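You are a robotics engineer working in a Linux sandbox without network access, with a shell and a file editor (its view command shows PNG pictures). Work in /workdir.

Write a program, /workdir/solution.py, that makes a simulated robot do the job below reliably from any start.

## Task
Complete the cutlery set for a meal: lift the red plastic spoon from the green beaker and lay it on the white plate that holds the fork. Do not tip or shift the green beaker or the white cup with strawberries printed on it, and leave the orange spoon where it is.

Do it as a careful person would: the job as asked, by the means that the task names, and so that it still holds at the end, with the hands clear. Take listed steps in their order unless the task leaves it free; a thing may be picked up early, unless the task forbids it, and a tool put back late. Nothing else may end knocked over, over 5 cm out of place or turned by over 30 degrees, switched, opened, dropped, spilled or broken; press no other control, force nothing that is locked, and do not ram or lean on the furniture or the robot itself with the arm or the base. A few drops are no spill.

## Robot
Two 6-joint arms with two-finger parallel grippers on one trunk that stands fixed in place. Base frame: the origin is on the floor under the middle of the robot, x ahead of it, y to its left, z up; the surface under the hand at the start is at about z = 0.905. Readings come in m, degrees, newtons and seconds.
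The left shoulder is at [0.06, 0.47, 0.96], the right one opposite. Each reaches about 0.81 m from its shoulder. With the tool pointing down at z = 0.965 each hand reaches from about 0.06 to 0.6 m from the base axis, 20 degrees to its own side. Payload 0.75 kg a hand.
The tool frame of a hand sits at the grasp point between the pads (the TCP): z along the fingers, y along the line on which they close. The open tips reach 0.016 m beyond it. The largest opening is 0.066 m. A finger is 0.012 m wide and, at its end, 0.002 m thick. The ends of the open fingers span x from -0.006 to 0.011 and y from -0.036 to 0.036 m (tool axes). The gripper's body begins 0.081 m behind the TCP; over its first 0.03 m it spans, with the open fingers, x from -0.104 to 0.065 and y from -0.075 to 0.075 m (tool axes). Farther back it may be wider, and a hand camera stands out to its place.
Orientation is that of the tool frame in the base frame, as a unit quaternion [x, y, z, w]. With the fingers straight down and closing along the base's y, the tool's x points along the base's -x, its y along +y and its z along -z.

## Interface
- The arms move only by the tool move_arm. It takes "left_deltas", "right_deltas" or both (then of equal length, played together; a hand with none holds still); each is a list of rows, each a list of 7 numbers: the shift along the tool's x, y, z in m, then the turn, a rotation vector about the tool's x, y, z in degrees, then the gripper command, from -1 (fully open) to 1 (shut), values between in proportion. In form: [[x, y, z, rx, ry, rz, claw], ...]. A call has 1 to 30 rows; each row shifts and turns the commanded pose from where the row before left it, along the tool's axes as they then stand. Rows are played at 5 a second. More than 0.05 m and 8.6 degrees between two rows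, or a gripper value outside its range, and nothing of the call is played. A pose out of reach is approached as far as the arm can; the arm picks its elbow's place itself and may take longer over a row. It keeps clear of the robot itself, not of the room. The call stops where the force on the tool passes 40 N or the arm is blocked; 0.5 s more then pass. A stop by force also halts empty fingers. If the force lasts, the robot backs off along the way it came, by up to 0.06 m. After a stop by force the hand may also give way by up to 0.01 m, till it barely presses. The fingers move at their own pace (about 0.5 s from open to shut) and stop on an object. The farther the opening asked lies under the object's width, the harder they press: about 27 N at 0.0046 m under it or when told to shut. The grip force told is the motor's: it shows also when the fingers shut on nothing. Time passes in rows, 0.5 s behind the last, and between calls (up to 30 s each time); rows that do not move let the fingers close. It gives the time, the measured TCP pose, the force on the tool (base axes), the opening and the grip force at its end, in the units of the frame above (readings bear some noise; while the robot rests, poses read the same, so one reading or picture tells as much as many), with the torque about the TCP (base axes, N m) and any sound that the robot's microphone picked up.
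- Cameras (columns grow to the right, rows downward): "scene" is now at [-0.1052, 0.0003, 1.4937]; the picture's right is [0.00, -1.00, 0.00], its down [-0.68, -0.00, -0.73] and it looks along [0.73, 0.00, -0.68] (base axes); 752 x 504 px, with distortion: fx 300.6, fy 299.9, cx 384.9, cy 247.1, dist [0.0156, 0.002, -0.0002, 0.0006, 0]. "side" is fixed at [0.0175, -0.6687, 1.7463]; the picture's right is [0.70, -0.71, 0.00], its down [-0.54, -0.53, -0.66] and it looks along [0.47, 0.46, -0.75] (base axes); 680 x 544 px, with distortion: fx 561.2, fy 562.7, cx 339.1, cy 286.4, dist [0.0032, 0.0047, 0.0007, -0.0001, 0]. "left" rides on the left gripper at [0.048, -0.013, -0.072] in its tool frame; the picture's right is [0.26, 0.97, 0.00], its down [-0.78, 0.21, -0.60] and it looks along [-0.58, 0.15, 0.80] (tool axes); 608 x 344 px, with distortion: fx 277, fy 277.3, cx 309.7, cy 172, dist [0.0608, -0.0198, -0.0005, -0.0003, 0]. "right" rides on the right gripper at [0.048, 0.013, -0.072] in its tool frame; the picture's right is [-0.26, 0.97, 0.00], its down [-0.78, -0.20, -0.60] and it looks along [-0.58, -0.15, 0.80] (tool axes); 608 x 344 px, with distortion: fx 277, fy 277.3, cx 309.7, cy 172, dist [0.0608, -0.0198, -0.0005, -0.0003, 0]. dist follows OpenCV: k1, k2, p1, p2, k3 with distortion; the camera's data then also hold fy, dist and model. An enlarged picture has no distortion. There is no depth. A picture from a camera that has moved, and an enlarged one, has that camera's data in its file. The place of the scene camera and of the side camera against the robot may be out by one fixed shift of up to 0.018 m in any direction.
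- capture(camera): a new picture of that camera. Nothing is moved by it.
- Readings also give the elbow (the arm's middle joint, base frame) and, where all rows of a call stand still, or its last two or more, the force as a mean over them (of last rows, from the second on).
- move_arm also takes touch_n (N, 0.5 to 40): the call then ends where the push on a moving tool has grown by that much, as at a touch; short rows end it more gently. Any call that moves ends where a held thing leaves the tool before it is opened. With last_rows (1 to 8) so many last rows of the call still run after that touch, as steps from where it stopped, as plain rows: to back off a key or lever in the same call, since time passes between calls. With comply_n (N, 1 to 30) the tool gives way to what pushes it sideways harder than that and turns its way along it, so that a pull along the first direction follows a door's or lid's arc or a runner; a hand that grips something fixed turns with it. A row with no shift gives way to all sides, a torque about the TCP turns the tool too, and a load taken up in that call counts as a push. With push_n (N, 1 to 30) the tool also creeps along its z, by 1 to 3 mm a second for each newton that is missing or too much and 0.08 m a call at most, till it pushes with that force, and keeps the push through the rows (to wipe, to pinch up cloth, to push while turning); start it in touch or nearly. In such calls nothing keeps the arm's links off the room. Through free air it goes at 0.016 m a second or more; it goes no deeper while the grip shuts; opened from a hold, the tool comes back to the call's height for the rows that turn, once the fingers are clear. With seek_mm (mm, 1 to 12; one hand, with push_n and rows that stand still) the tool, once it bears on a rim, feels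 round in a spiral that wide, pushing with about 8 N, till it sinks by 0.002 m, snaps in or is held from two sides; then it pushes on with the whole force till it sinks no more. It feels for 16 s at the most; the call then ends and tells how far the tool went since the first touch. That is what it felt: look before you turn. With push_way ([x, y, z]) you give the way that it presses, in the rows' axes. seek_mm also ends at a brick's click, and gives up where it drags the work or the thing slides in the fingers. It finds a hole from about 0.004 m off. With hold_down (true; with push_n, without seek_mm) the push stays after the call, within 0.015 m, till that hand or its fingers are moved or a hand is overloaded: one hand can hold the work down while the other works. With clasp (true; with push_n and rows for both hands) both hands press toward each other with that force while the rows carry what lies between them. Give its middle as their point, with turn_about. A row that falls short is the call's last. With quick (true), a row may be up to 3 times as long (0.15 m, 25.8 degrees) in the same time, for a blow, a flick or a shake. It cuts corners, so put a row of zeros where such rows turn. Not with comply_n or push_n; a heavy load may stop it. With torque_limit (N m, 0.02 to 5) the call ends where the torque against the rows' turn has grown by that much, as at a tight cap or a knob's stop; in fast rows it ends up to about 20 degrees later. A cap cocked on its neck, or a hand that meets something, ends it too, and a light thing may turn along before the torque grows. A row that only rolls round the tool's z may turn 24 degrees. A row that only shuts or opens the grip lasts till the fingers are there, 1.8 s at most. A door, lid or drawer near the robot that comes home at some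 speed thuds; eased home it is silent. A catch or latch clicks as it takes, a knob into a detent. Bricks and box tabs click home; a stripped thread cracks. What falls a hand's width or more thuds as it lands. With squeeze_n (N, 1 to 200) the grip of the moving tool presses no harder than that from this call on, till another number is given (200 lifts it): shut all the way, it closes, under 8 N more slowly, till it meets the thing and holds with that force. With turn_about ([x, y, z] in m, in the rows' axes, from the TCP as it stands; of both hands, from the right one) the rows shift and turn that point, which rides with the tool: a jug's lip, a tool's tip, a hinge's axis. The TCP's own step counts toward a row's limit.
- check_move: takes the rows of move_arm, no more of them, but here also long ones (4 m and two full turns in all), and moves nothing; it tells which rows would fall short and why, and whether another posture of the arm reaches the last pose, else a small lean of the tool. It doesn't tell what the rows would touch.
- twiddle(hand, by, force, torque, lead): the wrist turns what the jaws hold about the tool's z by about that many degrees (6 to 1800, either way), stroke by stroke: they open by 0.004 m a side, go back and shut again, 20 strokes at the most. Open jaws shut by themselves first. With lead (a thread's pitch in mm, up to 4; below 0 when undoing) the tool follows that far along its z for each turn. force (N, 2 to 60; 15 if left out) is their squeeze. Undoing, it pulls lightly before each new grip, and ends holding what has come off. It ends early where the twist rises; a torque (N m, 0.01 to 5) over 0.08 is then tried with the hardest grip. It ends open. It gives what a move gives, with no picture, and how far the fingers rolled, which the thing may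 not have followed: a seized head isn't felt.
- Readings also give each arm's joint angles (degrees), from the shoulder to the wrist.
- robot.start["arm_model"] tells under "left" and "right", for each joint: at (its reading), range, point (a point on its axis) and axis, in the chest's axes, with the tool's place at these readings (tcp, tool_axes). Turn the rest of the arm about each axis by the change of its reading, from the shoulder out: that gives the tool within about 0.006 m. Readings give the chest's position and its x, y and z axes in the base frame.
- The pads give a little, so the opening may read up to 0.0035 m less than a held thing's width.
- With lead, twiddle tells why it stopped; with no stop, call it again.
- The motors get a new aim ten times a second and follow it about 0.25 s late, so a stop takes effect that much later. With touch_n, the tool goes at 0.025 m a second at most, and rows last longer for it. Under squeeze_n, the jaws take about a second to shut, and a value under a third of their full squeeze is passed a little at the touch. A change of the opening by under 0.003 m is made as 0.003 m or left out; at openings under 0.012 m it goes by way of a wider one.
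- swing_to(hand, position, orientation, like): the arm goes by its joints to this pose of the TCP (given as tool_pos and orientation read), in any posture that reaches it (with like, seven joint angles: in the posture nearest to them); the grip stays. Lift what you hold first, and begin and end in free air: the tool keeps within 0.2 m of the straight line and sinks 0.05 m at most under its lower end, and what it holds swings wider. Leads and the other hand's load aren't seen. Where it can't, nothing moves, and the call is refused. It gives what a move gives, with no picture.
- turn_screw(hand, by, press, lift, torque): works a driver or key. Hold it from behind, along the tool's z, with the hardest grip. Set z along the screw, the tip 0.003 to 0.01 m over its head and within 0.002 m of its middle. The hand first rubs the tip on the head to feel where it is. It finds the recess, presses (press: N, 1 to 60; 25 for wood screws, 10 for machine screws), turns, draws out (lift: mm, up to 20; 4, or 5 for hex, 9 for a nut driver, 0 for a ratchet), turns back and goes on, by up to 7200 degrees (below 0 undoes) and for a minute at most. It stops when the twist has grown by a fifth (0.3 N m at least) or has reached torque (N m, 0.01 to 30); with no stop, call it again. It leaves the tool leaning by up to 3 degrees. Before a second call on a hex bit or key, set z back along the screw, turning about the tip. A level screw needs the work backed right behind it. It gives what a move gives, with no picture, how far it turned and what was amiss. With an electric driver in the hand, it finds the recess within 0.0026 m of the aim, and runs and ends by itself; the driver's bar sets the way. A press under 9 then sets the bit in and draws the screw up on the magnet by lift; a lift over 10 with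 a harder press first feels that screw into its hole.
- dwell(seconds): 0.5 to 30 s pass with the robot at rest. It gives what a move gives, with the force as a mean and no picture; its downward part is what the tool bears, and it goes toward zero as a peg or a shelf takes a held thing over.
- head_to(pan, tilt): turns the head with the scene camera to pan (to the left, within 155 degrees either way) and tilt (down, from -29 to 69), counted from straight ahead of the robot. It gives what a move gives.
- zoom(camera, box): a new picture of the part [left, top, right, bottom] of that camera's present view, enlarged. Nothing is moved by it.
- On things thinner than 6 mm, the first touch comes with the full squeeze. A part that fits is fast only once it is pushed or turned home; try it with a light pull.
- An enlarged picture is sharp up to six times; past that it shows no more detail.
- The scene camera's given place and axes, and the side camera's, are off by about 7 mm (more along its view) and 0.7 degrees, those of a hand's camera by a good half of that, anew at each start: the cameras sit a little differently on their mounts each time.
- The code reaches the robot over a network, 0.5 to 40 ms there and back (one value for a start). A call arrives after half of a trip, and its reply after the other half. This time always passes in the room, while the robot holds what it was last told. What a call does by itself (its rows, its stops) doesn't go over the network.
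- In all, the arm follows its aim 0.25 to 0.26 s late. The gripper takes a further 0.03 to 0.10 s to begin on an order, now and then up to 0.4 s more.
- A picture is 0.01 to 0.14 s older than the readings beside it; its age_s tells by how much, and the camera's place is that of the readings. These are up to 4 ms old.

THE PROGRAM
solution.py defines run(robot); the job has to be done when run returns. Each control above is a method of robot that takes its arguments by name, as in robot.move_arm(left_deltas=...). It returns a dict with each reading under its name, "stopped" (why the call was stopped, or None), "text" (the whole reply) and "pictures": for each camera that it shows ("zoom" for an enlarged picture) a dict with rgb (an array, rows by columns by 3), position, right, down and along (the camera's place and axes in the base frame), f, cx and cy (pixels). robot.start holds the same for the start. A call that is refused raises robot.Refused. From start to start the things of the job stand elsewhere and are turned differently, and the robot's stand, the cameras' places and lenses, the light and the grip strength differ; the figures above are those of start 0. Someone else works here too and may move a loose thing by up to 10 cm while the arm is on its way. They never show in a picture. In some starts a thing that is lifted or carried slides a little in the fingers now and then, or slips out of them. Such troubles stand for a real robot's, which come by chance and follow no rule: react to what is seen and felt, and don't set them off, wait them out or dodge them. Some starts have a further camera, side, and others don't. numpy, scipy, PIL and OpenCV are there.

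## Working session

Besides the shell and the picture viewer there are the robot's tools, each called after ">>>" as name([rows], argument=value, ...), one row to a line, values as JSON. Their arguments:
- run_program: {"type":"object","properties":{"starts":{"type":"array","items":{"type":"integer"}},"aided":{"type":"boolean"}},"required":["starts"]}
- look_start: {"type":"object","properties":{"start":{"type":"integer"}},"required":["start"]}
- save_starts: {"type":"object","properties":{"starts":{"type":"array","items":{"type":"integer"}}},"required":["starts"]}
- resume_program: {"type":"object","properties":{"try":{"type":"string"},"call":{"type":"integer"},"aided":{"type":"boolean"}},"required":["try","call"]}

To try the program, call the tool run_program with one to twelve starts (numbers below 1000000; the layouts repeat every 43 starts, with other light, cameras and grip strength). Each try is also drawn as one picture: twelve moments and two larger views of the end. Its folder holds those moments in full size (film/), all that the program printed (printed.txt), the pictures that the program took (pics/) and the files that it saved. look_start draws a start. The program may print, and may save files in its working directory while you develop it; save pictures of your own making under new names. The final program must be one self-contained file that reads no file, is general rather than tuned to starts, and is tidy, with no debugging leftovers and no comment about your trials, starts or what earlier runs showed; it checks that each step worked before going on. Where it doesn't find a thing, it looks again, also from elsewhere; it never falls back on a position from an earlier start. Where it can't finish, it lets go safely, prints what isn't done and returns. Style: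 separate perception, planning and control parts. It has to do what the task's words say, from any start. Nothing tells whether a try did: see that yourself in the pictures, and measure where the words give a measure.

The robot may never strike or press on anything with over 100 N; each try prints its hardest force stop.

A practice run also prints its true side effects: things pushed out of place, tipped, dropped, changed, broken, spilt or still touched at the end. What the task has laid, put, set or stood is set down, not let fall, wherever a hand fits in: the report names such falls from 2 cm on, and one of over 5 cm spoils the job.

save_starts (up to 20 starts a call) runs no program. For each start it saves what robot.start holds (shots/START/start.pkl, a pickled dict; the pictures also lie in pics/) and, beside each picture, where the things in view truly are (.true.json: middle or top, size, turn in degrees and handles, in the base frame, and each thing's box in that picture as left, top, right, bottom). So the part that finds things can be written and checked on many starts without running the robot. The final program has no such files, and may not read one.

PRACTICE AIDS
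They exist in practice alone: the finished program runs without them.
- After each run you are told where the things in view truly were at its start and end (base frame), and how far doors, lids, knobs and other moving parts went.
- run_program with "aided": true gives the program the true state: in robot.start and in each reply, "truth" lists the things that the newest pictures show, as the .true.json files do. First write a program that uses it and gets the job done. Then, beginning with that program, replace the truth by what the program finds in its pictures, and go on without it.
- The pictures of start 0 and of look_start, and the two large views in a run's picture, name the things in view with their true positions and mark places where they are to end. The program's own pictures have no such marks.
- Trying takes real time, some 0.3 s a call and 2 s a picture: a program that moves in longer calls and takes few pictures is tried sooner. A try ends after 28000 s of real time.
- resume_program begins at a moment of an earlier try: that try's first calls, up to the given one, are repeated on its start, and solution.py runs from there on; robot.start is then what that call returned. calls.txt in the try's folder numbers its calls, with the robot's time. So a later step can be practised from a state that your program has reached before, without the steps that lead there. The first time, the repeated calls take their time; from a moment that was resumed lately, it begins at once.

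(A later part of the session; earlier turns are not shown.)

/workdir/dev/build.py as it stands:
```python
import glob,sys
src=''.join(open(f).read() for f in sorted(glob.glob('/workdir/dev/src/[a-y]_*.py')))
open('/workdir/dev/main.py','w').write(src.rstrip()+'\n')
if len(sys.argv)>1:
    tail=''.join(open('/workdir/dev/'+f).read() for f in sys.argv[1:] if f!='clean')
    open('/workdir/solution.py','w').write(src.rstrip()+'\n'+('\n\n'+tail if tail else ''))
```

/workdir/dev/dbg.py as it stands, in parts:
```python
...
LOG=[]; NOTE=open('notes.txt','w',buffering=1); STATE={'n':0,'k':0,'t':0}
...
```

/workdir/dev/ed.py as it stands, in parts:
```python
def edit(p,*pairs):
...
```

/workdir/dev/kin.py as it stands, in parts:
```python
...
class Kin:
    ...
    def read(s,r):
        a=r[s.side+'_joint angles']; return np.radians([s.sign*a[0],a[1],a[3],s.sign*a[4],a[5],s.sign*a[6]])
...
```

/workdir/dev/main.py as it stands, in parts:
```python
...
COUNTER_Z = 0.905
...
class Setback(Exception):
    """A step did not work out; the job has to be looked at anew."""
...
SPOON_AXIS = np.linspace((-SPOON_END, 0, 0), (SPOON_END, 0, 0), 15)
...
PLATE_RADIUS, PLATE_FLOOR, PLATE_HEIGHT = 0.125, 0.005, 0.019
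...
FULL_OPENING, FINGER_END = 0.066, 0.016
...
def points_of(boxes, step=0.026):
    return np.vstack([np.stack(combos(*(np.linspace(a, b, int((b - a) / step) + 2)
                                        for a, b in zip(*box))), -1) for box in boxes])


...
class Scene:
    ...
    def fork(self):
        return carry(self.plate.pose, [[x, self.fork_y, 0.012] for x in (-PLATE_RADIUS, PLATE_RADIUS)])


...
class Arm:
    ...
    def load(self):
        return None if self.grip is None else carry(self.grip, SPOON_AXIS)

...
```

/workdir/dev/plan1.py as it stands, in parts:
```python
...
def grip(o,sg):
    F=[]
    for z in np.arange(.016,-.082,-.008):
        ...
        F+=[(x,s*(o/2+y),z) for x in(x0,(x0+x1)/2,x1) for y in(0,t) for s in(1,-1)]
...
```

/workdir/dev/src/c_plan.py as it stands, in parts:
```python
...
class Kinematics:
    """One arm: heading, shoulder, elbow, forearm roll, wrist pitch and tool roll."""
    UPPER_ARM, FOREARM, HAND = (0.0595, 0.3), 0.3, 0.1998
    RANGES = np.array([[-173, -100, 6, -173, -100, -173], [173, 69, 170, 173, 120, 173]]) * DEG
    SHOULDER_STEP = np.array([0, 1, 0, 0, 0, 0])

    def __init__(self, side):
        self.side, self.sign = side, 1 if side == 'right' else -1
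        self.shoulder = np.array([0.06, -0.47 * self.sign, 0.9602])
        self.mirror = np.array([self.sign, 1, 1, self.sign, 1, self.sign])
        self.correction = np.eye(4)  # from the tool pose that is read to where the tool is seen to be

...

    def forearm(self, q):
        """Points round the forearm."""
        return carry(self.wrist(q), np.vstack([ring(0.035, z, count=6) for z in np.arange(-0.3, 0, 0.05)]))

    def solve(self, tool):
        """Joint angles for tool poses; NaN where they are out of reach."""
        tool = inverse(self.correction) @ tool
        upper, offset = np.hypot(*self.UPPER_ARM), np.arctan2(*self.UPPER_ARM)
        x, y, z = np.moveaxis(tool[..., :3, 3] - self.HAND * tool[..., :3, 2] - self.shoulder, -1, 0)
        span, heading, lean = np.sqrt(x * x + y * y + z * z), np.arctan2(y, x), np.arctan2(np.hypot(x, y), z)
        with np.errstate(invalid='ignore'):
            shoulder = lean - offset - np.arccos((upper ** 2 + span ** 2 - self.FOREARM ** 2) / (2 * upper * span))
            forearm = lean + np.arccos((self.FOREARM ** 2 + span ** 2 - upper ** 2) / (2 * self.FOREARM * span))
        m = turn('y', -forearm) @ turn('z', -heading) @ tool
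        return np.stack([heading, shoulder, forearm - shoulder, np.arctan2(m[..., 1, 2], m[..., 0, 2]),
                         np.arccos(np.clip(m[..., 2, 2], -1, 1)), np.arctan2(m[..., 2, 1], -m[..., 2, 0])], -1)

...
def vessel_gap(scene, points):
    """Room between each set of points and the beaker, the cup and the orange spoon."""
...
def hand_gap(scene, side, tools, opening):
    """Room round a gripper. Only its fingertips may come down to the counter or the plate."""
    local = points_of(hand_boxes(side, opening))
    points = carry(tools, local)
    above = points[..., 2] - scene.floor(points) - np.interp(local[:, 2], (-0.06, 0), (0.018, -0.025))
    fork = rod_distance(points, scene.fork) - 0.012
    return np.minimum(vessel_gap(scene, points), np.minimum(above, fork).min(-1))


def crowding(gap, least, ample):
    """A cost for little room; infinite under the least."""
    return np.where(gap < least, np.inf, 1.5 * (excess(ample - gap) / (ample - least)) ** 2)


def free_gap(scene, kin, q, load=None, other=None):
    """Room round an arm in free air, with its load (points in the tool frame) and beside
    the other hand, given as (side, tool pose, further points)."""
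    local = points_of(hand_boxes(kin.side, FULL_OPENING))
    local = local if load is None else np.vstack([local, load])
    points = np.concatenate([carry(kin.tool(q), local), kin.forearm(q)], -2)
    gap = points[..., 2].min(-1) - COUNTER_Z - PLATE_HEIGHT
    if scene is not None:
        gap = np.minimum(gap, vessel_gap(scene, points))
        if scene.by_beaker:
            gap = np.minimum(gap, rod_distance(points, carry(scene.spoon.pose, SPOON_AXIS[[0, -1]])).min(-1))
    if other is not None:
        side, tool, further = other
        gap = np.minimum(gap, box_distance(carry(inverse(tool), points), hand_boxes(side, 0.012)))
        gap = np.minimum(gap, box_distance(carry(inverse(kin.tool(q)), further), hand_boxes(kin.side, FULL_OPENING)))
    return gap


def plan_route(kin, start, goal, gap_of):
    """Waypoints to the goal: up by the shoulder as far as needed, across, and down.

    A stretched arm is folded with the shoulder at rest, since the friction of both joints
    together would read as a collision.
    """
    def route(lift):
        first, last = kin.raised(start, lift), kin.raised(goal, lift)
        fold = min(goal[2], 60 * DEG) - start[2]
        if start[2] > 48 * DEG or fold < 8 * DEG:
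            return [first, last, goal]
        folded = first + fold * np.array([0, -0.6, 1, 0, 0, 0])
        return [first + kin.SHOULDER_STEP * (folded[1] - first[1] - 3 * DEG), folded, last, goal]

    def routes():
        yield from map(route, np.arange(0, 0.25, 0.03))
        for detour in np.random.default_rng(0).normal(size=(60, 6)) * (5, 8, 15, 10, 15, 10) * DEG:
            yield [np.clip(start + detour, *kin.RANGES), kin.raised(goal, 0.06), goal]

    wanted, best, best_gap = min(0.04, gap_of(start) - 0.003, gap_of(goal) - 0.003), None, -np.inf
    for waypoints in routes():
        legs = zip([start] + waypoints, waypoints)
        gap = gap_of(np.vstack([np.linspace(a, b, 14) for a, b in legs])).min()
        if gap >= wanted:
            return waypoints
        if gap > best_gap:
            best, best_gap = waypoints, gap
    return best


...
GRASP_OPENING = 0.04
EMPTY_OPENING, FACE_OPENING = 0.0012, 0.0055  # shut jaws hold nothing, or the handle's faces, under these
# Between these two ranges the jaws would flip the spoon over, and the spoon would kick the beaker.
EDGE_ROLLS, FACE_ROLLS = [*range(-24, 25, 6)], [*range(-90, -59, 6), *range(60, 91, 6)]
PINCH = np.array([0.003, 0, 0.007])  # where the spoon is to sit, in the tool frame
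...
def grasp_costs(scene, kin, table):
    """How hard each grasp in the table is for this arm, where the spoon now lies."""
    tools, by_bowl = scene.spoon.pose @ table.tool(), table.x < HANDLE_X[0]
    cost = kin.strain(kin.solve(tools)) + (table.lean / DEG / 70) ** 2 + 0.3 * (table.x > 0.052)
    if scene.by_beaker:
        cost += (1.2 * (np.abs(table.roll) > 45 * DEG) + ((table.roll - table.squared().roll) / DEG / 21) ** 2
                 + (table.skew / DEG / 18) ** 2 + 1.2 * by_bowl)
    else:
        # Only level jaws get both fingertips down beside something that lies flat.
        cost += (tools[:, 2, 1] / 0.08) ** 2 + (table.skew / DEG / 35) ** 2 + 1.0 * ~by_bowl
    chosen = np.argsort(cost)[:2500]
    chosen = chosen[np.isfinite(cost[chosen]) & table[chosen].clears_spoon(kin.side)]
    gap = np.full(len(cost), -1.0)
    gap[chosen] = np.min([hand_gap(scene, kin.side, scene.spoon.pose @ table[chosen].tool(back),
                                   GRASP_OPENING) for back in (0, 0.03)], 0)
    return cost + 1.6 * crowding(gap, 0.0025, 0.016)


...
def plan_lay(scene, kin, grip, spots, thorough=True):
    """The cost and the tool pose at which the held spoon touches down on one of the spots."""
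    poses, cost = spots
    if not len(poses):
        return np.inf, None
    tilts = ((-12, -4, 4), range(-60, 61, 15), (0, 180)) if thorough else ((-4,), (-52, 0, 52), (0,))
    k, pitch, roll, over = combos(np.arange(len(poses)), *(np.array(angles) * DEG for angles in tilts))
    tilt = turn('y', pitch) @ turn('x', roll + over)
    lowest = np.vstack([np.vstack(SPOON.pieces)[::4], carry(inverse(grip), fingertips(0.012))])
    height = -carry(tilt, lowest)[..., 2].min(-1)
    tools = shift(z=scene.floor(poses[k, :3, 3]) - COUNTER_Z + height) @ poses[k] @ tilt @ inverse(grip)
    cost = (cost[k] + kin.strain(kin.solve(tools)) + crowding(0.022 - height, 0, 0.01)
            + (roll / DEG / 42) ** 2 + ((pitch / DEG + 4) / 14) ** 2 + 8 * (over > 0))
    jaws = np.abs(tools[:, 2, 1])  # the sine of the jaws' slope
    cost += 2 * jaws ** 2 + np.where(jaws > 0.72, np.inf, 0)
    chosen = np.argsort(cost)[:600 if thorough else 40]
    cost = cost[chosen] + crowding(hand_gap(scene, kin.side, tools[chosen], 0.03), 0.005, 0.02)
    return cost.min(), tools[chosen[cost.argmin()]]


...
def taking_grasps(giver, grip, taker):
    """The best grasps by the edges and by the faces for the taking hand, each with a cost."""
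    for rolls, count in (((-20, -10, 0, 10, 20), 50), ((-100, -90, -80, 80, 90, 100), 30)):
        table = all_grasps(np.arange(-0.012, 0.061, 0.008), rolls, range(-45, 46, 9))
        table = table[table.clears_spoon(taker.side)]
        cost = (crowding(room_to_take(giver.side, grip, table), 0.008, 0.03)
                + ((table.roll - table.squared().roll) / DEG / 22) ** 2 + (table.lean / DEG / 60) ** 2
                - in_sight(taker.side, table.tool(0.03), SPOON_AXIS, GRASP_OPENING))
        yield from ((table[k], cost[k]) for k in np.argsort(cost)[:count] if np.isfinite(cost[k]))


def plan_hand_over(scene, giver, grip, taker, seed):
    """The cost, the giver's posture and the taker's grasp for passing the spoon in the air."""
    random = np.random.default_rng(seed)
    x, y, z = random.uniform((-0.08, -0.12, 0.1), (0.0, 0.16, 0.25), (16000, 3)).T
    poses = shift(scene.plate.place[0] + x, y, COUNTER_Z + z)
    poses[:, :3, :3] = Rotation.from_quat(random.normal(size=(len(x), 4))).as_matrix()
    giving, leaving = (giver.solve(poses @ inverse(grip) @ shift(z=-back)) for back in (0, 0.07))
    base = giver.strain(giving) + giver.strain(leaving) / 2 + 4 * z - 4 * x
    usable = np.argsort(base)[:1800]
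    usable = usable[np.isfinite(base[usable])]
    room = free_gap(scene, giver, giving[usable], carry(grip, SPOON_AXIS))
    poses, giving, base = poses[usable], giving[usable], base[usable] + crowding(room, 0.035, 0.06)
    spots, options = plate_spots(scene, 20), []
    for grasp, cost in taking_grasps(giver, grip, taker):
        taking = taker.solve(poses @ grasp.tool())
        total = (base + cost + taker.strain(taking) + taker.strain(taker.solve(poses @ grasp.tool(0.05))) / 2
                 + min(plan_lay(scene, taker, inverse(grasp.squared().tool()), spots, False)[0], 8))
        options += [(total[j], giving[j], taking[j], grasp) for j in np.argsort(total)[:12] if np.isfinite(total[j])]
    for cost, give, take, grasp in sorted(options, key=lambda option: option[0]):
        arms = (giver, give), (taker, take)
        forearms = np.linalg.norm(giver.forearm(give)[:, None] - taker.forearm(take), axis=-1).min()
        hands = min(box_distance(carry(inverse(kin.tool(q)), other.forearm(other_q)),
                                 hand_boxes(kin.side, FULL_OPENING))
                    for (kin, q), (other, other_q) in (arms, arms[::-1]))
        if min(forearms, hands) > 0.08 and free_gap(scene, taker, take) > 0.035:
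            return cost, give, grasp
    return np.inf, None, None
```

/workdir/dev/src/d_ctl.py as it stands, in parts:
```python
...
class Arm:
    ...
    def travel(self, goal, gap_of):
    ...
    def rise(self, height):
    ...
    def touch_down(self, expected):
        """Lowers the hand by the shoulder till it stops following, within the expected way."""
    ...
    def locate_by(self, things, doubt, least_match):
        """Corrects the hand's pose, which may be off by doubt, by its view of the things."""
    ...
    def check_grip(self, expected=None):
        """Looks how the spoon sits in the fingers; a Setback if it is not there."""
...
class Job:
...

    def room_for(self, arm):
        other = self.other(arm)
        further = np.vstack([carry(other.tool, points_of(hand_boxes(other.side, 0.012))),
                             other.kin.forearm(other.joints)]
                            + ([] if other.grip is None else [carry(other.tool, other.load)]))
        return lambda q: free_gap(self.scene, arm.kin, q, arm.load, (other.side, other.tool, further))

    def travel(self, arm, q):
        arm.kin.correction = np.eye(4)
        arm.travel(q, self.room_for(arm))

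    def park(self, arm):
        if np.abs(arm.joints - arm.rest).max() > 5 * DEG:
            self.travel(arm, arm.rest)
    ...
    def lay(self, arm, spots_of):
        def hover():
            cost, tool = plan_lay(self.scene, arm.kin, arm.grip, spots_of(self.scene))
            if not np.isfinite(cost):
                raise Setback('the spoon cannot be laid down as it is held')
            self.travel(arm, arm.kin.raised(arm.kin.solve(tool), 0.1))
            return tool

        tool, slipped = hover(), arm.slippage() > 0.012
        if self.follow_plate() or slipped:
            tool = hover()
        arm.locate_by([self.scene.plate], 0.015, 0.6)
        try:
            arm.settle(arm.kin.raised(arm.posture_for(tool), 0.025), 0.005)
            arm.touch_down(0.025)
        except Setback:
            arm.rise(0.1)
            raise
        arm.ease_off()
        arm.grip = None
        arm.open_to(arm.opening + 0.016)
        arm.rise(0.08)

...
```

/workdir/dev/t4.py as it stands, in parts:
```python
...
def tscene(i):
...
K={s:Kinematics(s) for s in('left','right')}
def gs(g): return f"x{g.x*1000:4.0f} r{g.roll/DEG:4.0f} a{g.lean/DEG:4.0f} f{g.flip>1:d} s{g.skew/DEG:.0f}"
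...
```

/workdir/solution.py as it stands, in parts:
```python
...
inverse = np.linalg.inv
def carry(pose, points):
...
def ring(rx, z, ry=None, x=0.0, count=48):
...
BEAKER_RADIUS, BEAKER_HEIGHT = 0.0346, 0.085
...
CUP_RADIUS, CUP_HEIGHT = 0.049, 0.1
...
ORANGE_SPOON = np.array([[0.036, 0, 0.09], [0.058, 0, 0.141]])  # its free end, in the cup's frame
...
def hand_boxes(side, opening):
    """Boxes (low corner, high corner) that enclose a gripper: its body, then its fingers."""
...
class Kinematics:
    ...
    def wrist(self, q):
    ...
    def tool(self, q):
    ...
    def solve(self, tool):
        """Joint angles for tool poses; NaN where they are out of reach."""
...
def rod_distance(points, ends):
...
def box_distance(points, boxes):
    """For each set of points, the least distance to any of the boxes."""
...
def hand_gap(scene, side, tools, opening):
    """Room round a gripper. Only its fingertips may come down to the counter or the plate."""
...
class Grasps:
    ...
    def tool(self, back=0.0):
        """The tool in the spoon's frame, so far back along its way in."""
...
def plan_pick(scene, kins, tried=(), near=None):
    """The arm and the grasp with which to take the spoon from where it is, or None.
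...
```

View /workdir/runs/014_start77/film.png

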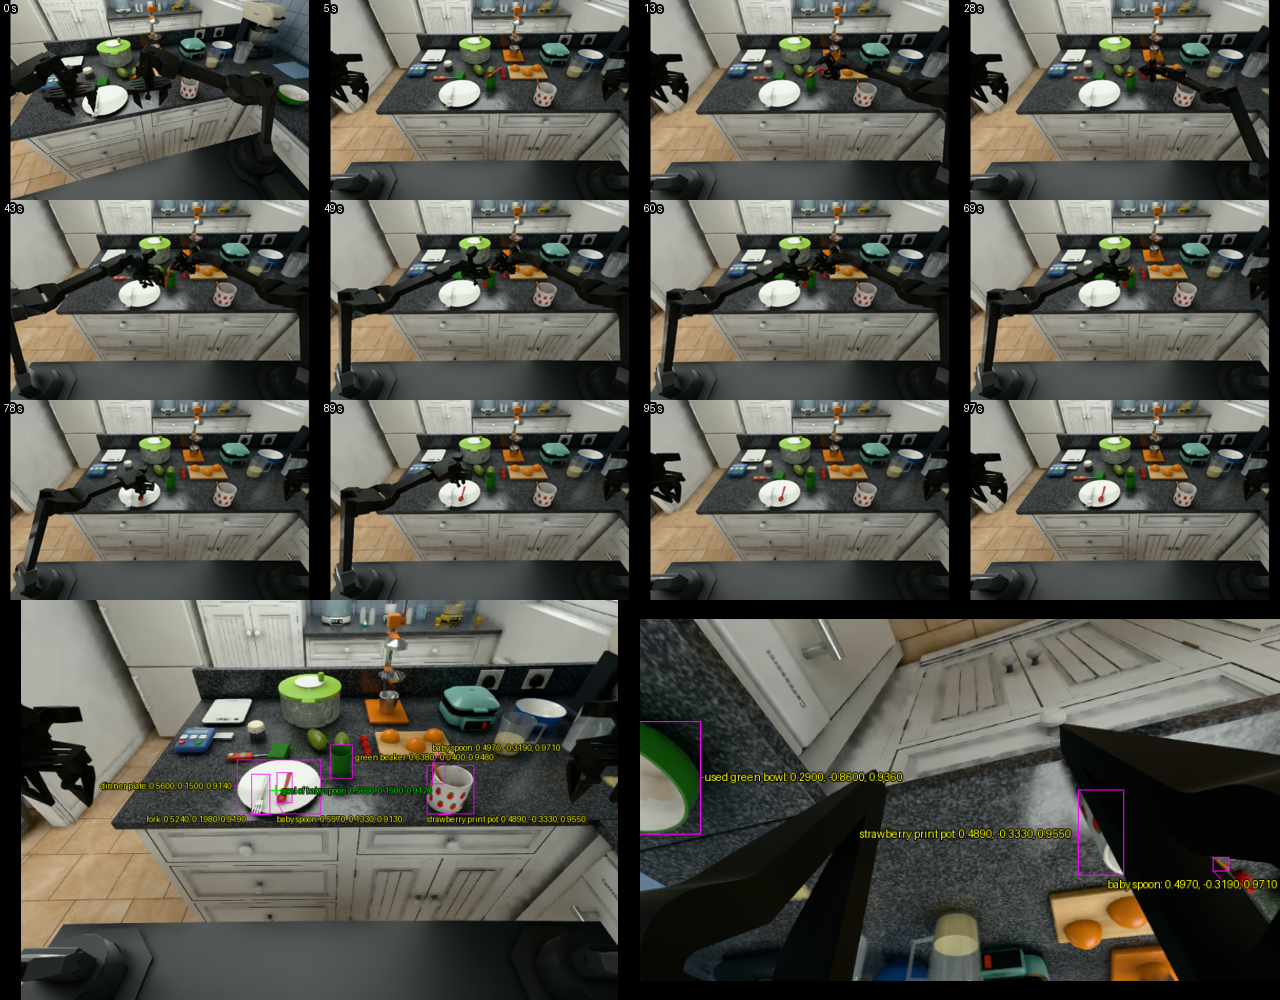

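```bash
cd /workdir && sed -n 15,21p runs/014_start127/calls.txt | cut -c1-110; printf 'def run(robot):\n    pass\n' > solution.py; cat > dev/t9.py <<'EOF'
import sys; sys.path.insert(0,'dev')
from t4 import *
for i in range(43):
    sc=tscene(i); k,g=plan_pick(sc,K.values()); T=sc.spoon.pose@g.tool(); q=k.solve(T); B=hand_boxes(k.side,.04)
    rim=carry(sc.beaker.pose,ring(BEAKER_RADIUS,BEAKER_HEIGHT,count=96)); rod=carry(sc.cup.pose,np.linspace(*ORANGE_SPOON,12)); crim=carry(sc.cup.pose,ring(CUP_RADIUS,CUP_HEIGHT))
    d=lambda P,B,T=T: box_distance(carry(inverse(T),P),B)*1000
    ax=carry(k.wrist(q),np.linspace((0,0,-.3),(0,0,0),31))
    print(i,k.side[0],gs(g),f"gap{hand_gap(sc,k.side,T,.04)*1000:3.0f} rim body{d(rim,B[:5]):.0f} fing{d(rim,B[5:]):.0f} rod{d(rod,B):.0f} cup{d(crim,B):.0f} fore{(rod_distance(ax,rod[[0,-1]]).min()-.035)*1000:.0f}",flush=True)
EOF
python3 dev/t9.py
```

```text
15 20.8 s move_arm
16 20.8 s capture
17 21.9 s move_arm
18 26.2 s move_arm
19 27.3 s move_arm
20 29.2 s move_arm
21 29.2 s capture
0 r x  30 r   0 a -42 f0 s0 gap 12 rim body32 fing12 rod85 cup102 fore172
1 r x  50 r -78 a   0 f0 s0 gap 17 rim body64 fing39 rod68 cup68 fore142
2 l x  50 r   0 a  18 f0 s0 gap 47 rim body108 fing47 rod137 cup164 fore254
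3 l x  30 r  24 a -24 f1 s0 gap 21 rim body41 fing21 rod347 cup267 fore449
4 r x  50 r   0 a  42 f0 s0 gap 44 rim body125 fing44 rod113 cup62 fore233
5 r x  12 r -84 a  -6 f1 s0 gap  5 rim body33 fing14 rod101 cup21 fore16
6 r x  50 r  -6 a  54 f0 s0 gap 21 rim body130 fing44 rod39 cup33 fore40
7 l x  50 r  -6 a  24 f0 s0 gap 46 rim body113 fing47 rod239 cup202 fore333
8 l x  20 r -78 a  -6 f0 s0 gap 10 rim body53 fing15 rod28 cup26 fore186
9 r x  50 r   0 a  42 f0 s0 gap 45 rim body126 fing45 rod141 cup128 fore242
10 l x  50 r -18 a  42 f0 s0 gap 45 rim body125 fing45 rod112 cup65 fore188
11 r x  20 r  78 a -18 f1 s0 gap  9 rim body20 fing13 rod215 cup190 fore236
12 r x  50 r -12 a  42 f0 s0 gap 15 rim body125 fing44 rod33 cup45 fore159
13 r x  50 r   0 a  42 f0 s0 gap 45 rim body125 fing45 rod98 cup98 fore190
14 l x -46 r   0 a -39 f1 s-6 gap  4 rim body63 fing5 rod86 cup96 fore201
15 r x  50 r   0 a  42 f0 s0 gap 22 rim body125 fing45 rod40 cup51 fore124
16 l x  58 r  -6 a  42 f0 s0 gap 52 rim body131 fing52 rod255 cup245 fore369
17 r x  40 r   0 a  42 f0 s0 gap 17 rim body118 fing35 rod35 cup32 fore84
18 l x  30 r  66 a   0 f1 s0 gap 21 rim body46 fing26 rod287 cup209 fore430
19 r x -40 r   0 a -54 f1 s12 gap  4 rim body51 fing6 rod48 cup59 fore171
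20 r x -40 r   0 a -54 f1 s0 gap  4 rim body51 fing6 rod125 cup62 fore164
21 r x  50 r -78 a -12 f0 s0 gap 16 rim body46 fing31 rod112 cup33 fore141
22 r x  50 r -78 a   0 f0 s0 gap 17 rim body64 fing39 rod95 cup43 fore245
23 r x  20 r -78 a  -6 f0 s0 gap 11 rim body52 fing14 rod88 cup36 fore65
24 r x -40 r   0 a -51 f1 s0 gap  4 rim body53 fing6 rod96 cup82 fore60
25 r x  50 r   0 a  36 f1 s0 gap 45 rim body105 fing45 rod141 cup57 fore251
26 r x  50 r   0 a  42 f0 s0 gap 44 rim body125 fing44 rod214 cup179 fore328
27 l x  50 r  12 a  42 f0 s0 gap 45 rim body125 fing45 rod381 cup320 fore509
28 l x  50 r   0 a  24 f0 s0 gap 46 rim body113 fing46 rod212 cup127 fore321
29 l x  40 r  78 a -18 f1 s0 gap 15 rim body20 fing28 rod148 cup73 fore329
30 l x  50 r  24 a  24 f0 s0 gap 45 rim body110 fing46 rod287 cup285 fore400
31 r x -40 r   0 a -48 f1 s0 gap  5 rim body54 fing6 rod122 cup137 fore128
32 r x  50 r   0 a  36 f1 s0 gap 45 rim body104 fing45 rod169 cup85 fore296
33 r x  50 r -78 a   0 f0 s0 gap 17 rim body65 fing40 rod66 cup66 fore227
34 r x  30 r -78 a  12 f1 s0 gap 16 rim body54 fing28 rod35 cup28 fore-22
35 l x  40 r   0 a  30 f0 s0 gap 36 rim body112 fing36 rod289 cup303 fore410
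36 r x  50 r   0 a  42 f0 s0 gap 25 rim body126 fing45 rod92 cup35 fore159
37 l x  50 r   6 a  36 f0 s0 gap 45 rim body122 fing45 rod170 cup162 fore284
38 r x  20 r -66 a -18 f1 s0 gap 10 rim body30 fing12 rod35 cup30 fore15
39 l x  40 r   0 a  24 f0 s0 gap 37 rim body108 fing37 rod351 cup284 fore446
40 l x  50 r  24 a  42 f0 s0 gap 44 rim body123 fing44 rod272 cup209 fore405
41 r x  30 r -24 a -42 f0 s0 gap  6 rim body30 fing4 rod92 cup44 fore219
42 r x  20 r   0 a -42 f0 s0 gap 10 rim body38 fing10 rod104 cup78 fore157
```

>>> resume_program(try="014_start127", call=17, aided=true)

```text
start 127: the program ran to its end; ended at 22 s after 0 calls; force stops 0; side effects: none; picture: runs/015_start127/film.png
truly, at the start (base frame, m): baby spoon middle [0.587, -0.124, 0.993], turned 43.0 degrees; dinner plate middle [0.61, 0.2, 0.914], turned 90.0 degrees; green beaker middle [0.562, -0.097, 0.948], turned 43.0 degrees; strawberry print pot middle [0.582, -0.266, 0.955], turned 105.0 degrees; used green bowl middle [0.34, -0.81, 0.936], turned 130.0 degrees; fork middle [0.574, 0.248, 0.919], turned 89.0 degrees; dishwasher power button middle [0.212, -0.69, 0.771], slid to -0.0 (shut 0.0, open 0.002); used side plate middle [0.09, -0.85, 0.914], turned 130.0 degrees; blender middle [0.27, -1.04, 0.98], turned -180.0 degrees; dishwasher program dial middle [0.152, -0.681, 0.777], turned to 0.0 degrees (shut 0.0, open 240.0)
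truly, at the end (base frame, m): baby spoon middle [0.587, -0.124, 0.993], turned 43.0 degrees; dinner plate middle [0.61, 0.2, 0.914], turned 90.0 degrees; green beaker middle [0.562, -0.097, 0.948], turned 43.0 degrees; strawberry print pot middle [0.582, -0.266, 0.955], turned 105.0 degrees; baby spoon middle [0.609, -0.259, 0.977], turned 105.0 degrees; strawberry middle [0.779, -0.088, 0.919], turned 90.0 degrees; strawberry middle [0.824, -0.085, 0.919], turned 90.0 degrees; orange half middle [0.81, -0.26, 0.937], turned 90.0 degrees; lettuce heart middle [0.82, 0.0, 0.932], turned 90.0 degrees; orange half middle [0.87, -0.18, 0.937], turned 90.0 degrees; beech chopping board middle [0.84, -0.26, 0.912], turned 90.0 degrees; strawberry middle [0.869, -0.082, 0.919], turned 90.0 degrees; inner bench cabinet drawer middle [0.689, -0.33, 0.749], slid to 0.0 (shut 0.0, open 0.38); orange half middle [0.87, -0.34, 0.937], turned 90.0 degrees; lettuce heart middle [0.85, 0.09, 0.932], turned 115.0 degrees; fork middle [0.574, 0.248, 0.919], turned 89.0 degrees
truly, parts that move: dishwasher power button slides from 0 (shut) to 2 (open) mm: -0 at the start, -0 to -0 on the way, -0 at the end; dishwasher program dial turns from 0 (shut) to 240 (open) degrees: 0 at the start, 0 to 0 on the way, 0 at the end; inner bench cabinet drawer slides from 0 (shut) to 380 (open) mm: 0 at the start, 0 to 0 on the way, 0 at the end
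```

>>> resume_program(try="014_start127", call=18, aided=true)

```text
start 127: the program ran to its end; ended at 26 s after 0 calls; force stops 0; side effects: baby spoon is still touched; picture: runs/016_start127/film.png
truly, at the start (base frame, m): baby spoon middle [0.587, -0.124, 0.993], turned 43.0 degrees; dinner plate middle [0.61, 0.2, 0.914], turned 90.0 degrees; green beaker middle [0.562, -0.097, 0.948], turned 43.0 degrees; strawberry print pot middle [0.582, -0.266, 0.955], turned 105.0 degrees; used green bowl middle [0.34, -0.81, 0.936], turned 130.0 degrees; fork middle [0.574, 0.248, 0.919], turned 89.0 degrees; dishwasher power button middle [0.212, -0.69, 0.771], slid to -0.0 (shut 0.0, open 0.002); used side plate middle [0.09, -0.85, 0.914], turned 130.0 degrees; blender middle [0.27, -1.04, 0.98], turned -180.0 degrees; dishwasher program dial middle [0.152, -0.681, 0.777], turned to 0.0 degrees (shut 0.0, open 240.0)
truly, at the end (base frame, m): baby spoon middle [0.59, -0.125, 0.994], turned 65.0 degrees; dinner plate middle [0.61, 0.2, 0.914], turned 90.0 degrees; green beaker middle [0.557, -0.1, 0.948], turned 30.0 degrees; strawberry print pot middle [0.582, -0.266, 0.955], turned 105.0 degrees; baby spoon middle [0.609, -0.259, 0.977], turned 105.0 degrees; strawberry middle [0.779, -0.088, 0.919], turned 90.0 degrees; strawberry middle [0.824, -0.085, 0.919], turned 90.0 degrees; orange half middle [0.81, -0.26, 0.937], turned 90.0 degrees; lettuce heart middle [0.82, 0.0, 0.932], turned 90.0 degrees; orange half middle [0.87, -0.18, 0.937], turned 90.0 degrees; beech chopping board middle [0.84, -0.26, 0.912], turned 90.0 degrees; strawberry middle [0.869, -0.082, 0.919], turned 90.0 degrees; inner bench cabinet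 drawer middle [0.689, -0.33, 0.749], slid to 0.0 (shut 0.0, open 0.38); orange half middle [0.87, -0.34, 0.937], turned 90.0 degrees; lettuce heart middle [0.85, 0.09, 0.932], turned 115.0 degrees; fork middle [0.574, 0.248, 0.919], turned 89.0 degrees
truly, parts that move: dishwasher power button slides from 0 (shut) to 2 (open) mm: -0 at the start, -0 to -0 on the way, -0 at the end; dishwasher program dial turns from 0 (shut) to 240 (open) degrees: 0 at the start, 0 to 0 on the way, 0 at the end; inner bench cabinet drawer slides from 0 (shut) to 380 (open) mm: 0 at the start, 0 to 0 on the way, 0 at the end
```

```bash
cd /workdir && python3 dev/build.py dbg.py && cat > dev/t10.py <<'EOF'
import sys,glob,re,pickle,numpy as np
rows=[]
for d in sorted(glob.glob('runs/0*')):
    if int(d[5:8])<int(sys.argv[1]): continue
    try: L=open(d+'/notes.txt').read().split('\n'); LOG=pickle.load(open(d+'/log.pkl','rb'))[1]
    except Exception as e: continue
    for j,l in enumerate(L):
        m=re.search(r'TAKE (\w+) x(\S+) roll(\S+) lean(\S+) flip(\d)',l)
        if not m: continue
        s=next((x for x in L[j+1:] if 'shut' in x or 'TAKE' in x),'')
        if 'shut' not in s: continue
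        n=int(s[1:].split()[0]); ops=[]
        for name,k,r in LOG[n-1:]:
            rr=k.get(m[1]+'_deltas')
            if rr is None: continue
            if rr[-1][6]<0.99: break
            ops.append(r[m[1]+'_opening']*1000)
        x=float(m[2]); w=2*np.interp(x,(-31,67.3),(3.6,7.6))
        if abs(float(m[3]))<45 and x>-31 and ops: rows.append((abs(float(m[3])),d[5:],m[1][0],x,m[4],round(ops[0]-w,1),round(min(ops)-w,1)))
for r in sorted(rows):
    if r[0]>0 or r[-1]<-1.3: print(*r)
z=np.array([r[-2:] for r in rows if r[0]==0]); print(len(z),np.median(z,0))
EOF
python3 dev/t10.py 7
```

```text
0.0 011_start170 l 60.0 0 -0.9 -14.6
0.0 014_start57 l 60.0 27 -1.8 -1.8
10.0 011_start152 l -12.0 -18 -1.0 -1.1
10.0 012_start170 l 60.0 27 -1.4 -1.4
12.0 008_start7 l 40.0 18 -1.8 -2.1
12.0 010_start22 l 30.0 -48 -0.6 -0.6
18.0 008_start6 r 50.0 48 -0.1 -0.1
18.0 013_start57 r 30.0 -42 -9.8 -10.0
18.0 014_start53 l 50.0 42 -0.1 -11.5
18.0 014_start57 r 30.0 -42 -0.2 -0.2
24.0 012_start202 l 50.0 24 -0.5 -0.5
24.0 013_start46 l 30.0 -24 -0.7 -9.3
24.0 013_start73 l 50.0 24 -0.8 -0.8
24.0 014_start127 r 30.0 -42 -9.8 -9.8
24.0 014_start46 l 30.0 -24 -0.7 -0.7
24.0 014_start83 l 50.0 42 -0.7 -0.9
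24.0 014_start89 l 30.0 -24 -0.5 -0.8
42.0 011_start158 l 30.0 -12 -9.9 -9.9
42.0 012_start201 l 20.0 -12 -9.1 -9.1
28 [-0.7  -0.75]
```

```bash
cd /workdir && cat > /tmp/e3.py <<'EOF'
import sys; sys.path.insert(0,'dev'); from ed import edit
edit('c_plan.py',
(('''    def forearm(self, q):''','''    def solve(self'''),'''    def forearm(self, q):
        """Points along the forearm's axis. It shifts with the hand, but does not turn with it."""
        tool = self.tool(q)
        offset = (tool - inverse(self.correction) @ tool)[..., None, :3, 3]
        return carry(self.wrist(q), np.linspace((0, 0, -self.FOREARM), (0, 0, 0), 13)) + offset

'''),
('''    UPPER_ARM, FOREARM, HAND = (0.0595, 0.3), 0.3, 0.1998
''','''    UPPER_ARM, FOREARM, FOREARM_RADIUS, HAND = (0.0595, 0.3), 0.3, 0.035, 0.1998
'''),
('''    fork = rod_distance(points, scene.fork) - 0.012
    return np.minimum(vessel_gap(scene, points), np.minimum(above, fork).min(-1))
''','''    fork = rod_distance(points, scene.fork) - 0.012
    rim = carry(inverse(tools) @ scene.beaker.pose, ring(BEAKER_RADIUS, BEAKER_HEIGHT))
    return np.min([vessel_gap(scene, points), above.min(-1), fork.min(-1),
                   box_distance(rim, hand_boxes(side, opening))], 0)


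def arm_gap(scene, kin, tools, opening):
    """Room round the gripper and the forearm at each of the tool poses."""
    forearm = vessel_gap(scene, kin.forearm(kin.solve(tools))) - kin.FOREARM_RADIUS
    return np.fmin(hand_gap(scene, kin.side, tools, opening), forearm)
'''),
(('''def free_gap(''','''def plan_route('''),'''def bulk_of(kin, q, load=None, opening=FULL_OPENING):
    """A gripper with its load (points in the tool frame) and its forearm: points and thickness."""
    local = points_of(hand_boxes(kin.side, opening))
    local = local if load is None else np.vstack([local, load])
    return (carry(kin.tool(q), local), 0.0), (kin.forearm(q), kin.FOREARM_RADIUS)


def gap_to_hand(kin, q, opening, bulk):
    boxes = hand_boxes(kin.side, opening)
    return np.min([box_distance(carry(inverse(kin.tool(q)), points), boxes) - thickness
                   for points, thickness in bulk], 0)


def free_gap(scene, kin, q, load=None):
    """Room between an arm in free air and the things on the counter."""
    gaps = []
    for points, thickness in bulk_of(kin, q, load):
        gaps.append(points[..., 2].min(-1) - COUNTER_Z - PLATE_HEIGHT - thickness)
        if scene is not None:
            gaps.append(vessel_gap(scene, points) - thickness)
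            if scene.by_beaker:
                spoon = carry(scene.spoon.pose, SPOON_AXIS[[0, -1]])
                gaps.append(rod_distance(points, spoon).min(-1) - thickness)
    return np.min(gaps, 0)


'''),
('''EDGE_ROLLS, FACE_ROLLS = [*range(-24, 25, 6)]''','''EDGE_ROLLS, FACE_ROLLS = [*range(-12, 13, 4)]'''),
('''    gap[chosen] = np.min([hand_gap(scene, kin.side, scene.spoon.pose @ table[chosen].tool(back),
                                   GRASP_OPENING) for back in (0, 0.03)], 0)''',
'''    gap[chosen] = np.min([arm_gap(scene, kin, scene.spoon.pose @ table[chosen].tool(back), GRASP_OPENING)
                          for back in (0, 0.035)], 0)'''),
("crowding(hand_gap(scene, kin.side, tools[chosen], 0.03), 0.005, 0.02)","crowding(arm_gap(scene, kin, tools[chosen], 0.03), 0.005, 0.02)"),
("(-20, -10, 0, 10, 20), 50","(-10, -5, 0, 5, 10), 50"),
(('''        arms = (giver, give), (taker, take)''','''            return cost, give, grasp'''),'''        forearms = np.linalg.norm(giver.forearm(give)[:, None] - taker.forearm(take), axis=-1).min()
        gaps = (forearms - 2 * giver.FOREARM_RADIUS,
                gap_to_hand(giver, give, FULL_OPENING, bulk_of(taker, take)[1:]),
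                gap_to_hand(taker, take, FULL_OPENING, bulk_of(giver, give)[1:]))
        if min(gaps) > 0.08 and free_gap(scene, taker, take) > 0.035:
'''),
)
edit('d_ctl.py',
(('''    def room_for(self, arm):''','''    def travel(self, arm, q):'''),'''    def room_for(self, arm):
        """A function that gives the room round this arm in any posture."""
        other = self.other(arm)
        others_bulk = bulk_of(other.kin, other.joints, other.load, other.opening)

        def gap_of(q):
            return np.min([free_gap(self.scene, arm.kin, q, arm.load),
                           gap_to_hand(arm.kin, q, FULL_OPENING, others_bulk),
                           gap_to_hand(other.kin, other.joints, other.opening, bulk_of(arm.kin, q, arm.load))], 0)

        return gap_of

'''),
('''            arm.touch_down(0.025)
        except Setback:''','''            arm.touch_down(0.025)
            if (arm.opening < FACE_OPENING) != by_faces or arm.opening < EMPTY_OPENING:
                raise Setback('the spoon has toppled or slipped in the fingers')
        except Setback:'''),
('''        arm.locate_by([self.scene.plate], 0.015, 0.6)
''','''        by_faces = abs(arm.grip[1, 2]) > abs(arm.grip[1, 1])
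        arm.locate_by([self.scene.plate], 0.015, 0.6)
'''),
('''            arm.rise(0.1)
            raise
''','''            arm.rise(0.1)
            arm.check_grip()
            raise
'''),
)
EOF
python3 /tmp/e3.py && python3 dev/build.py dbg.py && sed -i 's/hand_gap(sc,k.side,T,.04)/arm_gap(sc,k,T,.04)/' dev/t4.py && (seq 0 42 | xargs -P 2 -n 22 python3 dev/t4.py 2>&1 | sort -n | sed 's/ q\[.*at\[[^]]*\] lay/ lay/; s/ at\[.*\]//; s/  */ /g' | cut -c1-150)
```

```text
 0 r x 30 r 0 a -42 f0 s0 el 57 gap 12 2s lay inf h1.4 >l x 60 r 0 a 36 f0 s0 gap15 lay 0.2 el82 yaw179 roll0 5s
 1 r x 50 r -78 a 0 f0 s0 el 85 gap 17 1s lay inf h0.9 >l x -12 r 0 a -27 f0 s0 gap31 lay 0.4 el56 yaw-1 roll0 4s
 2 l x 50 r 0 a 18 f0 s0 el 54 gap 47 2s lay 0.2 el74 yaw179 roll-0 2s
 3 r x 20 r 0 a -42 f0 s0 el 48 gap 9 3s lay inf h0.6 >l x 60 r 0 a 27 f0 s0 gap21 lay 0.2 el85 yaw179 roll-0 6s
 4 r x 50 r 0 a 42 f0 s0 el 78 gap 44 3s lay inf h0.7 >l x -4 r 0 a -27 f0 s0 gap36 lay 0.4 el81 yaw-1 roll0 6s
 5 r x -40 r 0 a -54 f1 s6 el 50 gap 4 1s lay inf h0.2 >l x 60 r 0 a 18 f0 s0 gap42 lay 0.2 el65 yaw179 roll-0 4s
 6 r x 50 r -8 a 54 f0 s0 el 52 gap 20 2s lay inf h0.4 >l x 4 r 0 a -18 f0 s0 gap30 lay 0.4 el69 yaw-1 roll0 4s
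 7 l x 50 r -4 a 30 f0 s0 el 54 gap 46 2s lay 0.2 el86 yaw179 roll0 2s
 8 l x 20 r -78 a -6 f0 s0 el 72 gap 10 1s lay 3.8 h8.4 el53 yaw-171 roll-60 4s
 9 r x 50 r 0 a 42 f0 s0 el100 gap 45 4s lay inf h0.7 >l x -4 r 0 a -27 f0 s0 gap36 lay 0.4 el53 yaw-1 roll0 6s
10 l x 58 r -12 a 42 f0 s0 el 45 gap 48 1s lay 0.3 el97 yaw179 roll0 1s
11 r x 20 r 78 a -18 f1 s0 el 53 gap 9 1s lay inf h0.5 >l x 60 r 0 a 27 f0 s0 gap23 lay 0.2 el60 yaw179 roll-0 3s
12 r x 50 r -12 a 42 f0 s0 el 66 gap 15 3s lay inf h0.7 >l x -4 r 0 a -27 f0 s0 gap36 lay 0.4 el66 yaw-1 roll0 5s
13 r x 50 r 0 a 42 f0 s0 el 75 gap 45 2s lay inf h0.6 >l x -4 r 0 a -27 f0 s0 gap36 lay 0.4 el53 yaw-1 roll0 4s
14 l x -46 r 0 a -39 f1 s-6 el 37 gap 4 1s lay 0.5 el82 yaw-1 roll0 1s
15 r x 50 r 0 a 42 f0 s0 el 99 gap 22 4s lay inf h0.7 >l x -4 r 0 a -27 f0 s0 gap36 lay 0.4 el81 yaw-1 roll0 7s
16 l x 58 r -8 a 42 f0 s0 el 46 gap 52 1s lay 0.3 el88 yaw179 roll0 1s
17 r x 40 r 0 a 42 f0 s0 el100 gap 17 4s lay 7.2 h0.7 >l x -12 r 0 a -27 f0 s0 gap34 lay 0.3 el72 yaw-1 roll0 6s
18 l x 30 r 66 a 0 f1 s0 el 54 gap 21 2s lay 3.3 el49 yaw-1 roll60 2s
19 r x -40 r 0 a -54 f1 s12 el 47 gap 4 1s lay inf h0.4 >l x 60 r 0 a 27 f0 s0 gap58 lay 0.2 el60 yaw179 roll-0 3s
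20 r x -40 r 0 a -54 f1 s0 el 53 gap 4 0s lay inf h1.9 >l x 60 r 5 a 36 f0 s0 gap78 lay 0.7 el55 yaw179 roll15 3s
21 r x 50 r -78 a -12 f0 s0 el 59 gap 16 1s lay inf h1.2 >l x -12 r 0 a -27 f0 s0 gap21 lay 0.4 el56 yaw-1 roll0 3s
22 r x 50 r -78 a 0 f0 s0 el 91 gap 17 2s lay inf h0.8 >l x -12 r -5 a -18 f1 s0 gap24 lay 0.2 el54 yaw-1 roll0 5s
23 r x 20 r -78 a -6 f0 s0 el 50 gap 11 1s lay inf h0.9 >l x 60 r 0 a 27 f0 s0 gap21 lay 0.2 el85 yaw179 roll-0 3s
24 r x -40 r 0 a -51 f1 s0 el 51 gap 4 1s lay inf h0.1 >l x 60 r 5 a 18 f0 s0 gap34 lay 0.2 el65 yaw179 roll-0 3s
25 r x 50 r 0 a 36 f1 s0 el 78 gap 45 5s lay inf h1.2 >l x -12 r 0 a -27 f0 s0 gap31 lay 0.4 el56 yaw-1 roll0 8s
26 r x 50 r 0 a 42 f0 s0 el 75 gap 44 3s lay inf h1.2 >l x -12 r 0 a -27 f0 s0 gap44 lay 0.5 el49 yaw-1 roll0 6s
27 l x 50 r 8 a 42 f0 s0 el 48 gap 45 1s lay 0.4 el74 yaw179 roll0 1s
28 l x 50 r -4 a 24 f0 s0 el 56 gap 46 1s lay 0.2 el80 yaw179 roll0 2s
29 l x 40 r 78 a -18 f1 s0 el 80 gap 15 3s lay 3.2 el70 yaw-1 roll60 4s
30 r x 20 r 0 a -42 f0 s0 el 64 gap 9 4s lay inf h0.6 >l x 60 r 0 a 36 f0 s0 gap23 lay 0.2 el93 yaw179 roll0 6s
31 r x -40 r 0 a -48 f1 s0 el 51 gap 5 1s lay 6.7 h0.2 >l x 60 r 0 a 18 f0 s0 gap27 lay 0.2 el65 yaw179 roll-0 3s
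32 r x 50 r 0 a 36 f1 s0 el 93 gap 45 4s lay inf h0.9 >l x -12 r 0 a -27 f0 s0 gap31 lay 0.3 el83 yaw-1 roll0 7s
33 r x 50 r -78 a 0 f0 s0 el 99 gap 17 3s lay inf h0.7 >l x -12 r 0 a -18 f1 s0 gap25 lay 0.2 el54 yaw-1 roll0 6s
34 r x 20 r -66 a -6 f0 s0 el 55 gap 13 1s lay inf h0.5 >l x 60 r 0 a 27 f0 s0 gap21 lay 0.2 el75 yaw179 roll-0 4s
35 l x 40 r 0 a 30 f0 s0 el 56 gap 36 2s lay 0.2 el73 yaw179 roll0 2s
36 r x 50 r 0 a 42 f0 s0 el 76 gap 25 1s lay inf h0.5 >l x -4 r 0 a -27 f0 s0 gap36 lay 0.4 el53 yaw-1 roll0 4s
37 l x 50 r 4 a 36 f0 s0 el 52 gap 45 1s lay 0.2 el91 yaw179 roll0 1s
38 r x 20 r -60 a -18 f0 s0 el 52 gap 6 1s lay inf h0.6 >l x 60 r -5 a 27 f0 s0 gap25 lay 0.2 el60 yaw179 roll-0 4s
39 l x 50 r -4 a 18 f0 s0 el 55 gap 47 2s lay 0.2 el74 yaw179 roll-0 2s
40 l x 50 r 78 a 18 f0 s0 el 85 gap 15 3s lay 2.8 el51 yaw179 roll60 3s
41 r x 30 r -72 a -36 f1 s0 el 90 gap 6 1s lay inf h0.8 >l x 60 r -5 a 18 f0 s0 gap19 lay 0.2 el61 yaw179 roll-0 3s
42 r x 20 r 0 a -42 f0 s0 el 50 gap 10 2s lay inf h0.5 >l x 60 r 0 a 27 f0 s0 gap21 lay 0.2 el75 yaw179 roll-0 4s
```

```bash
cd /workdir && ls runs/014_start77 | grep -v "^fit"; cat runs/014_start77/printed.txt | head -5; ls runs/014_start77/film | head -20
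```

```text
calls.txt
film
film.png
log.pkl
notes.txt
pics
printed.txt
solution.py
The red spoon lies on the plate.
00_0s.png
01_5s.png
02_13s.png
03_28s.png
04_43s.png
05_49s.png
06_60s.png
07_69s.png
08_78s.png
09_89s.png
10_95s.png
11_97s.png
```

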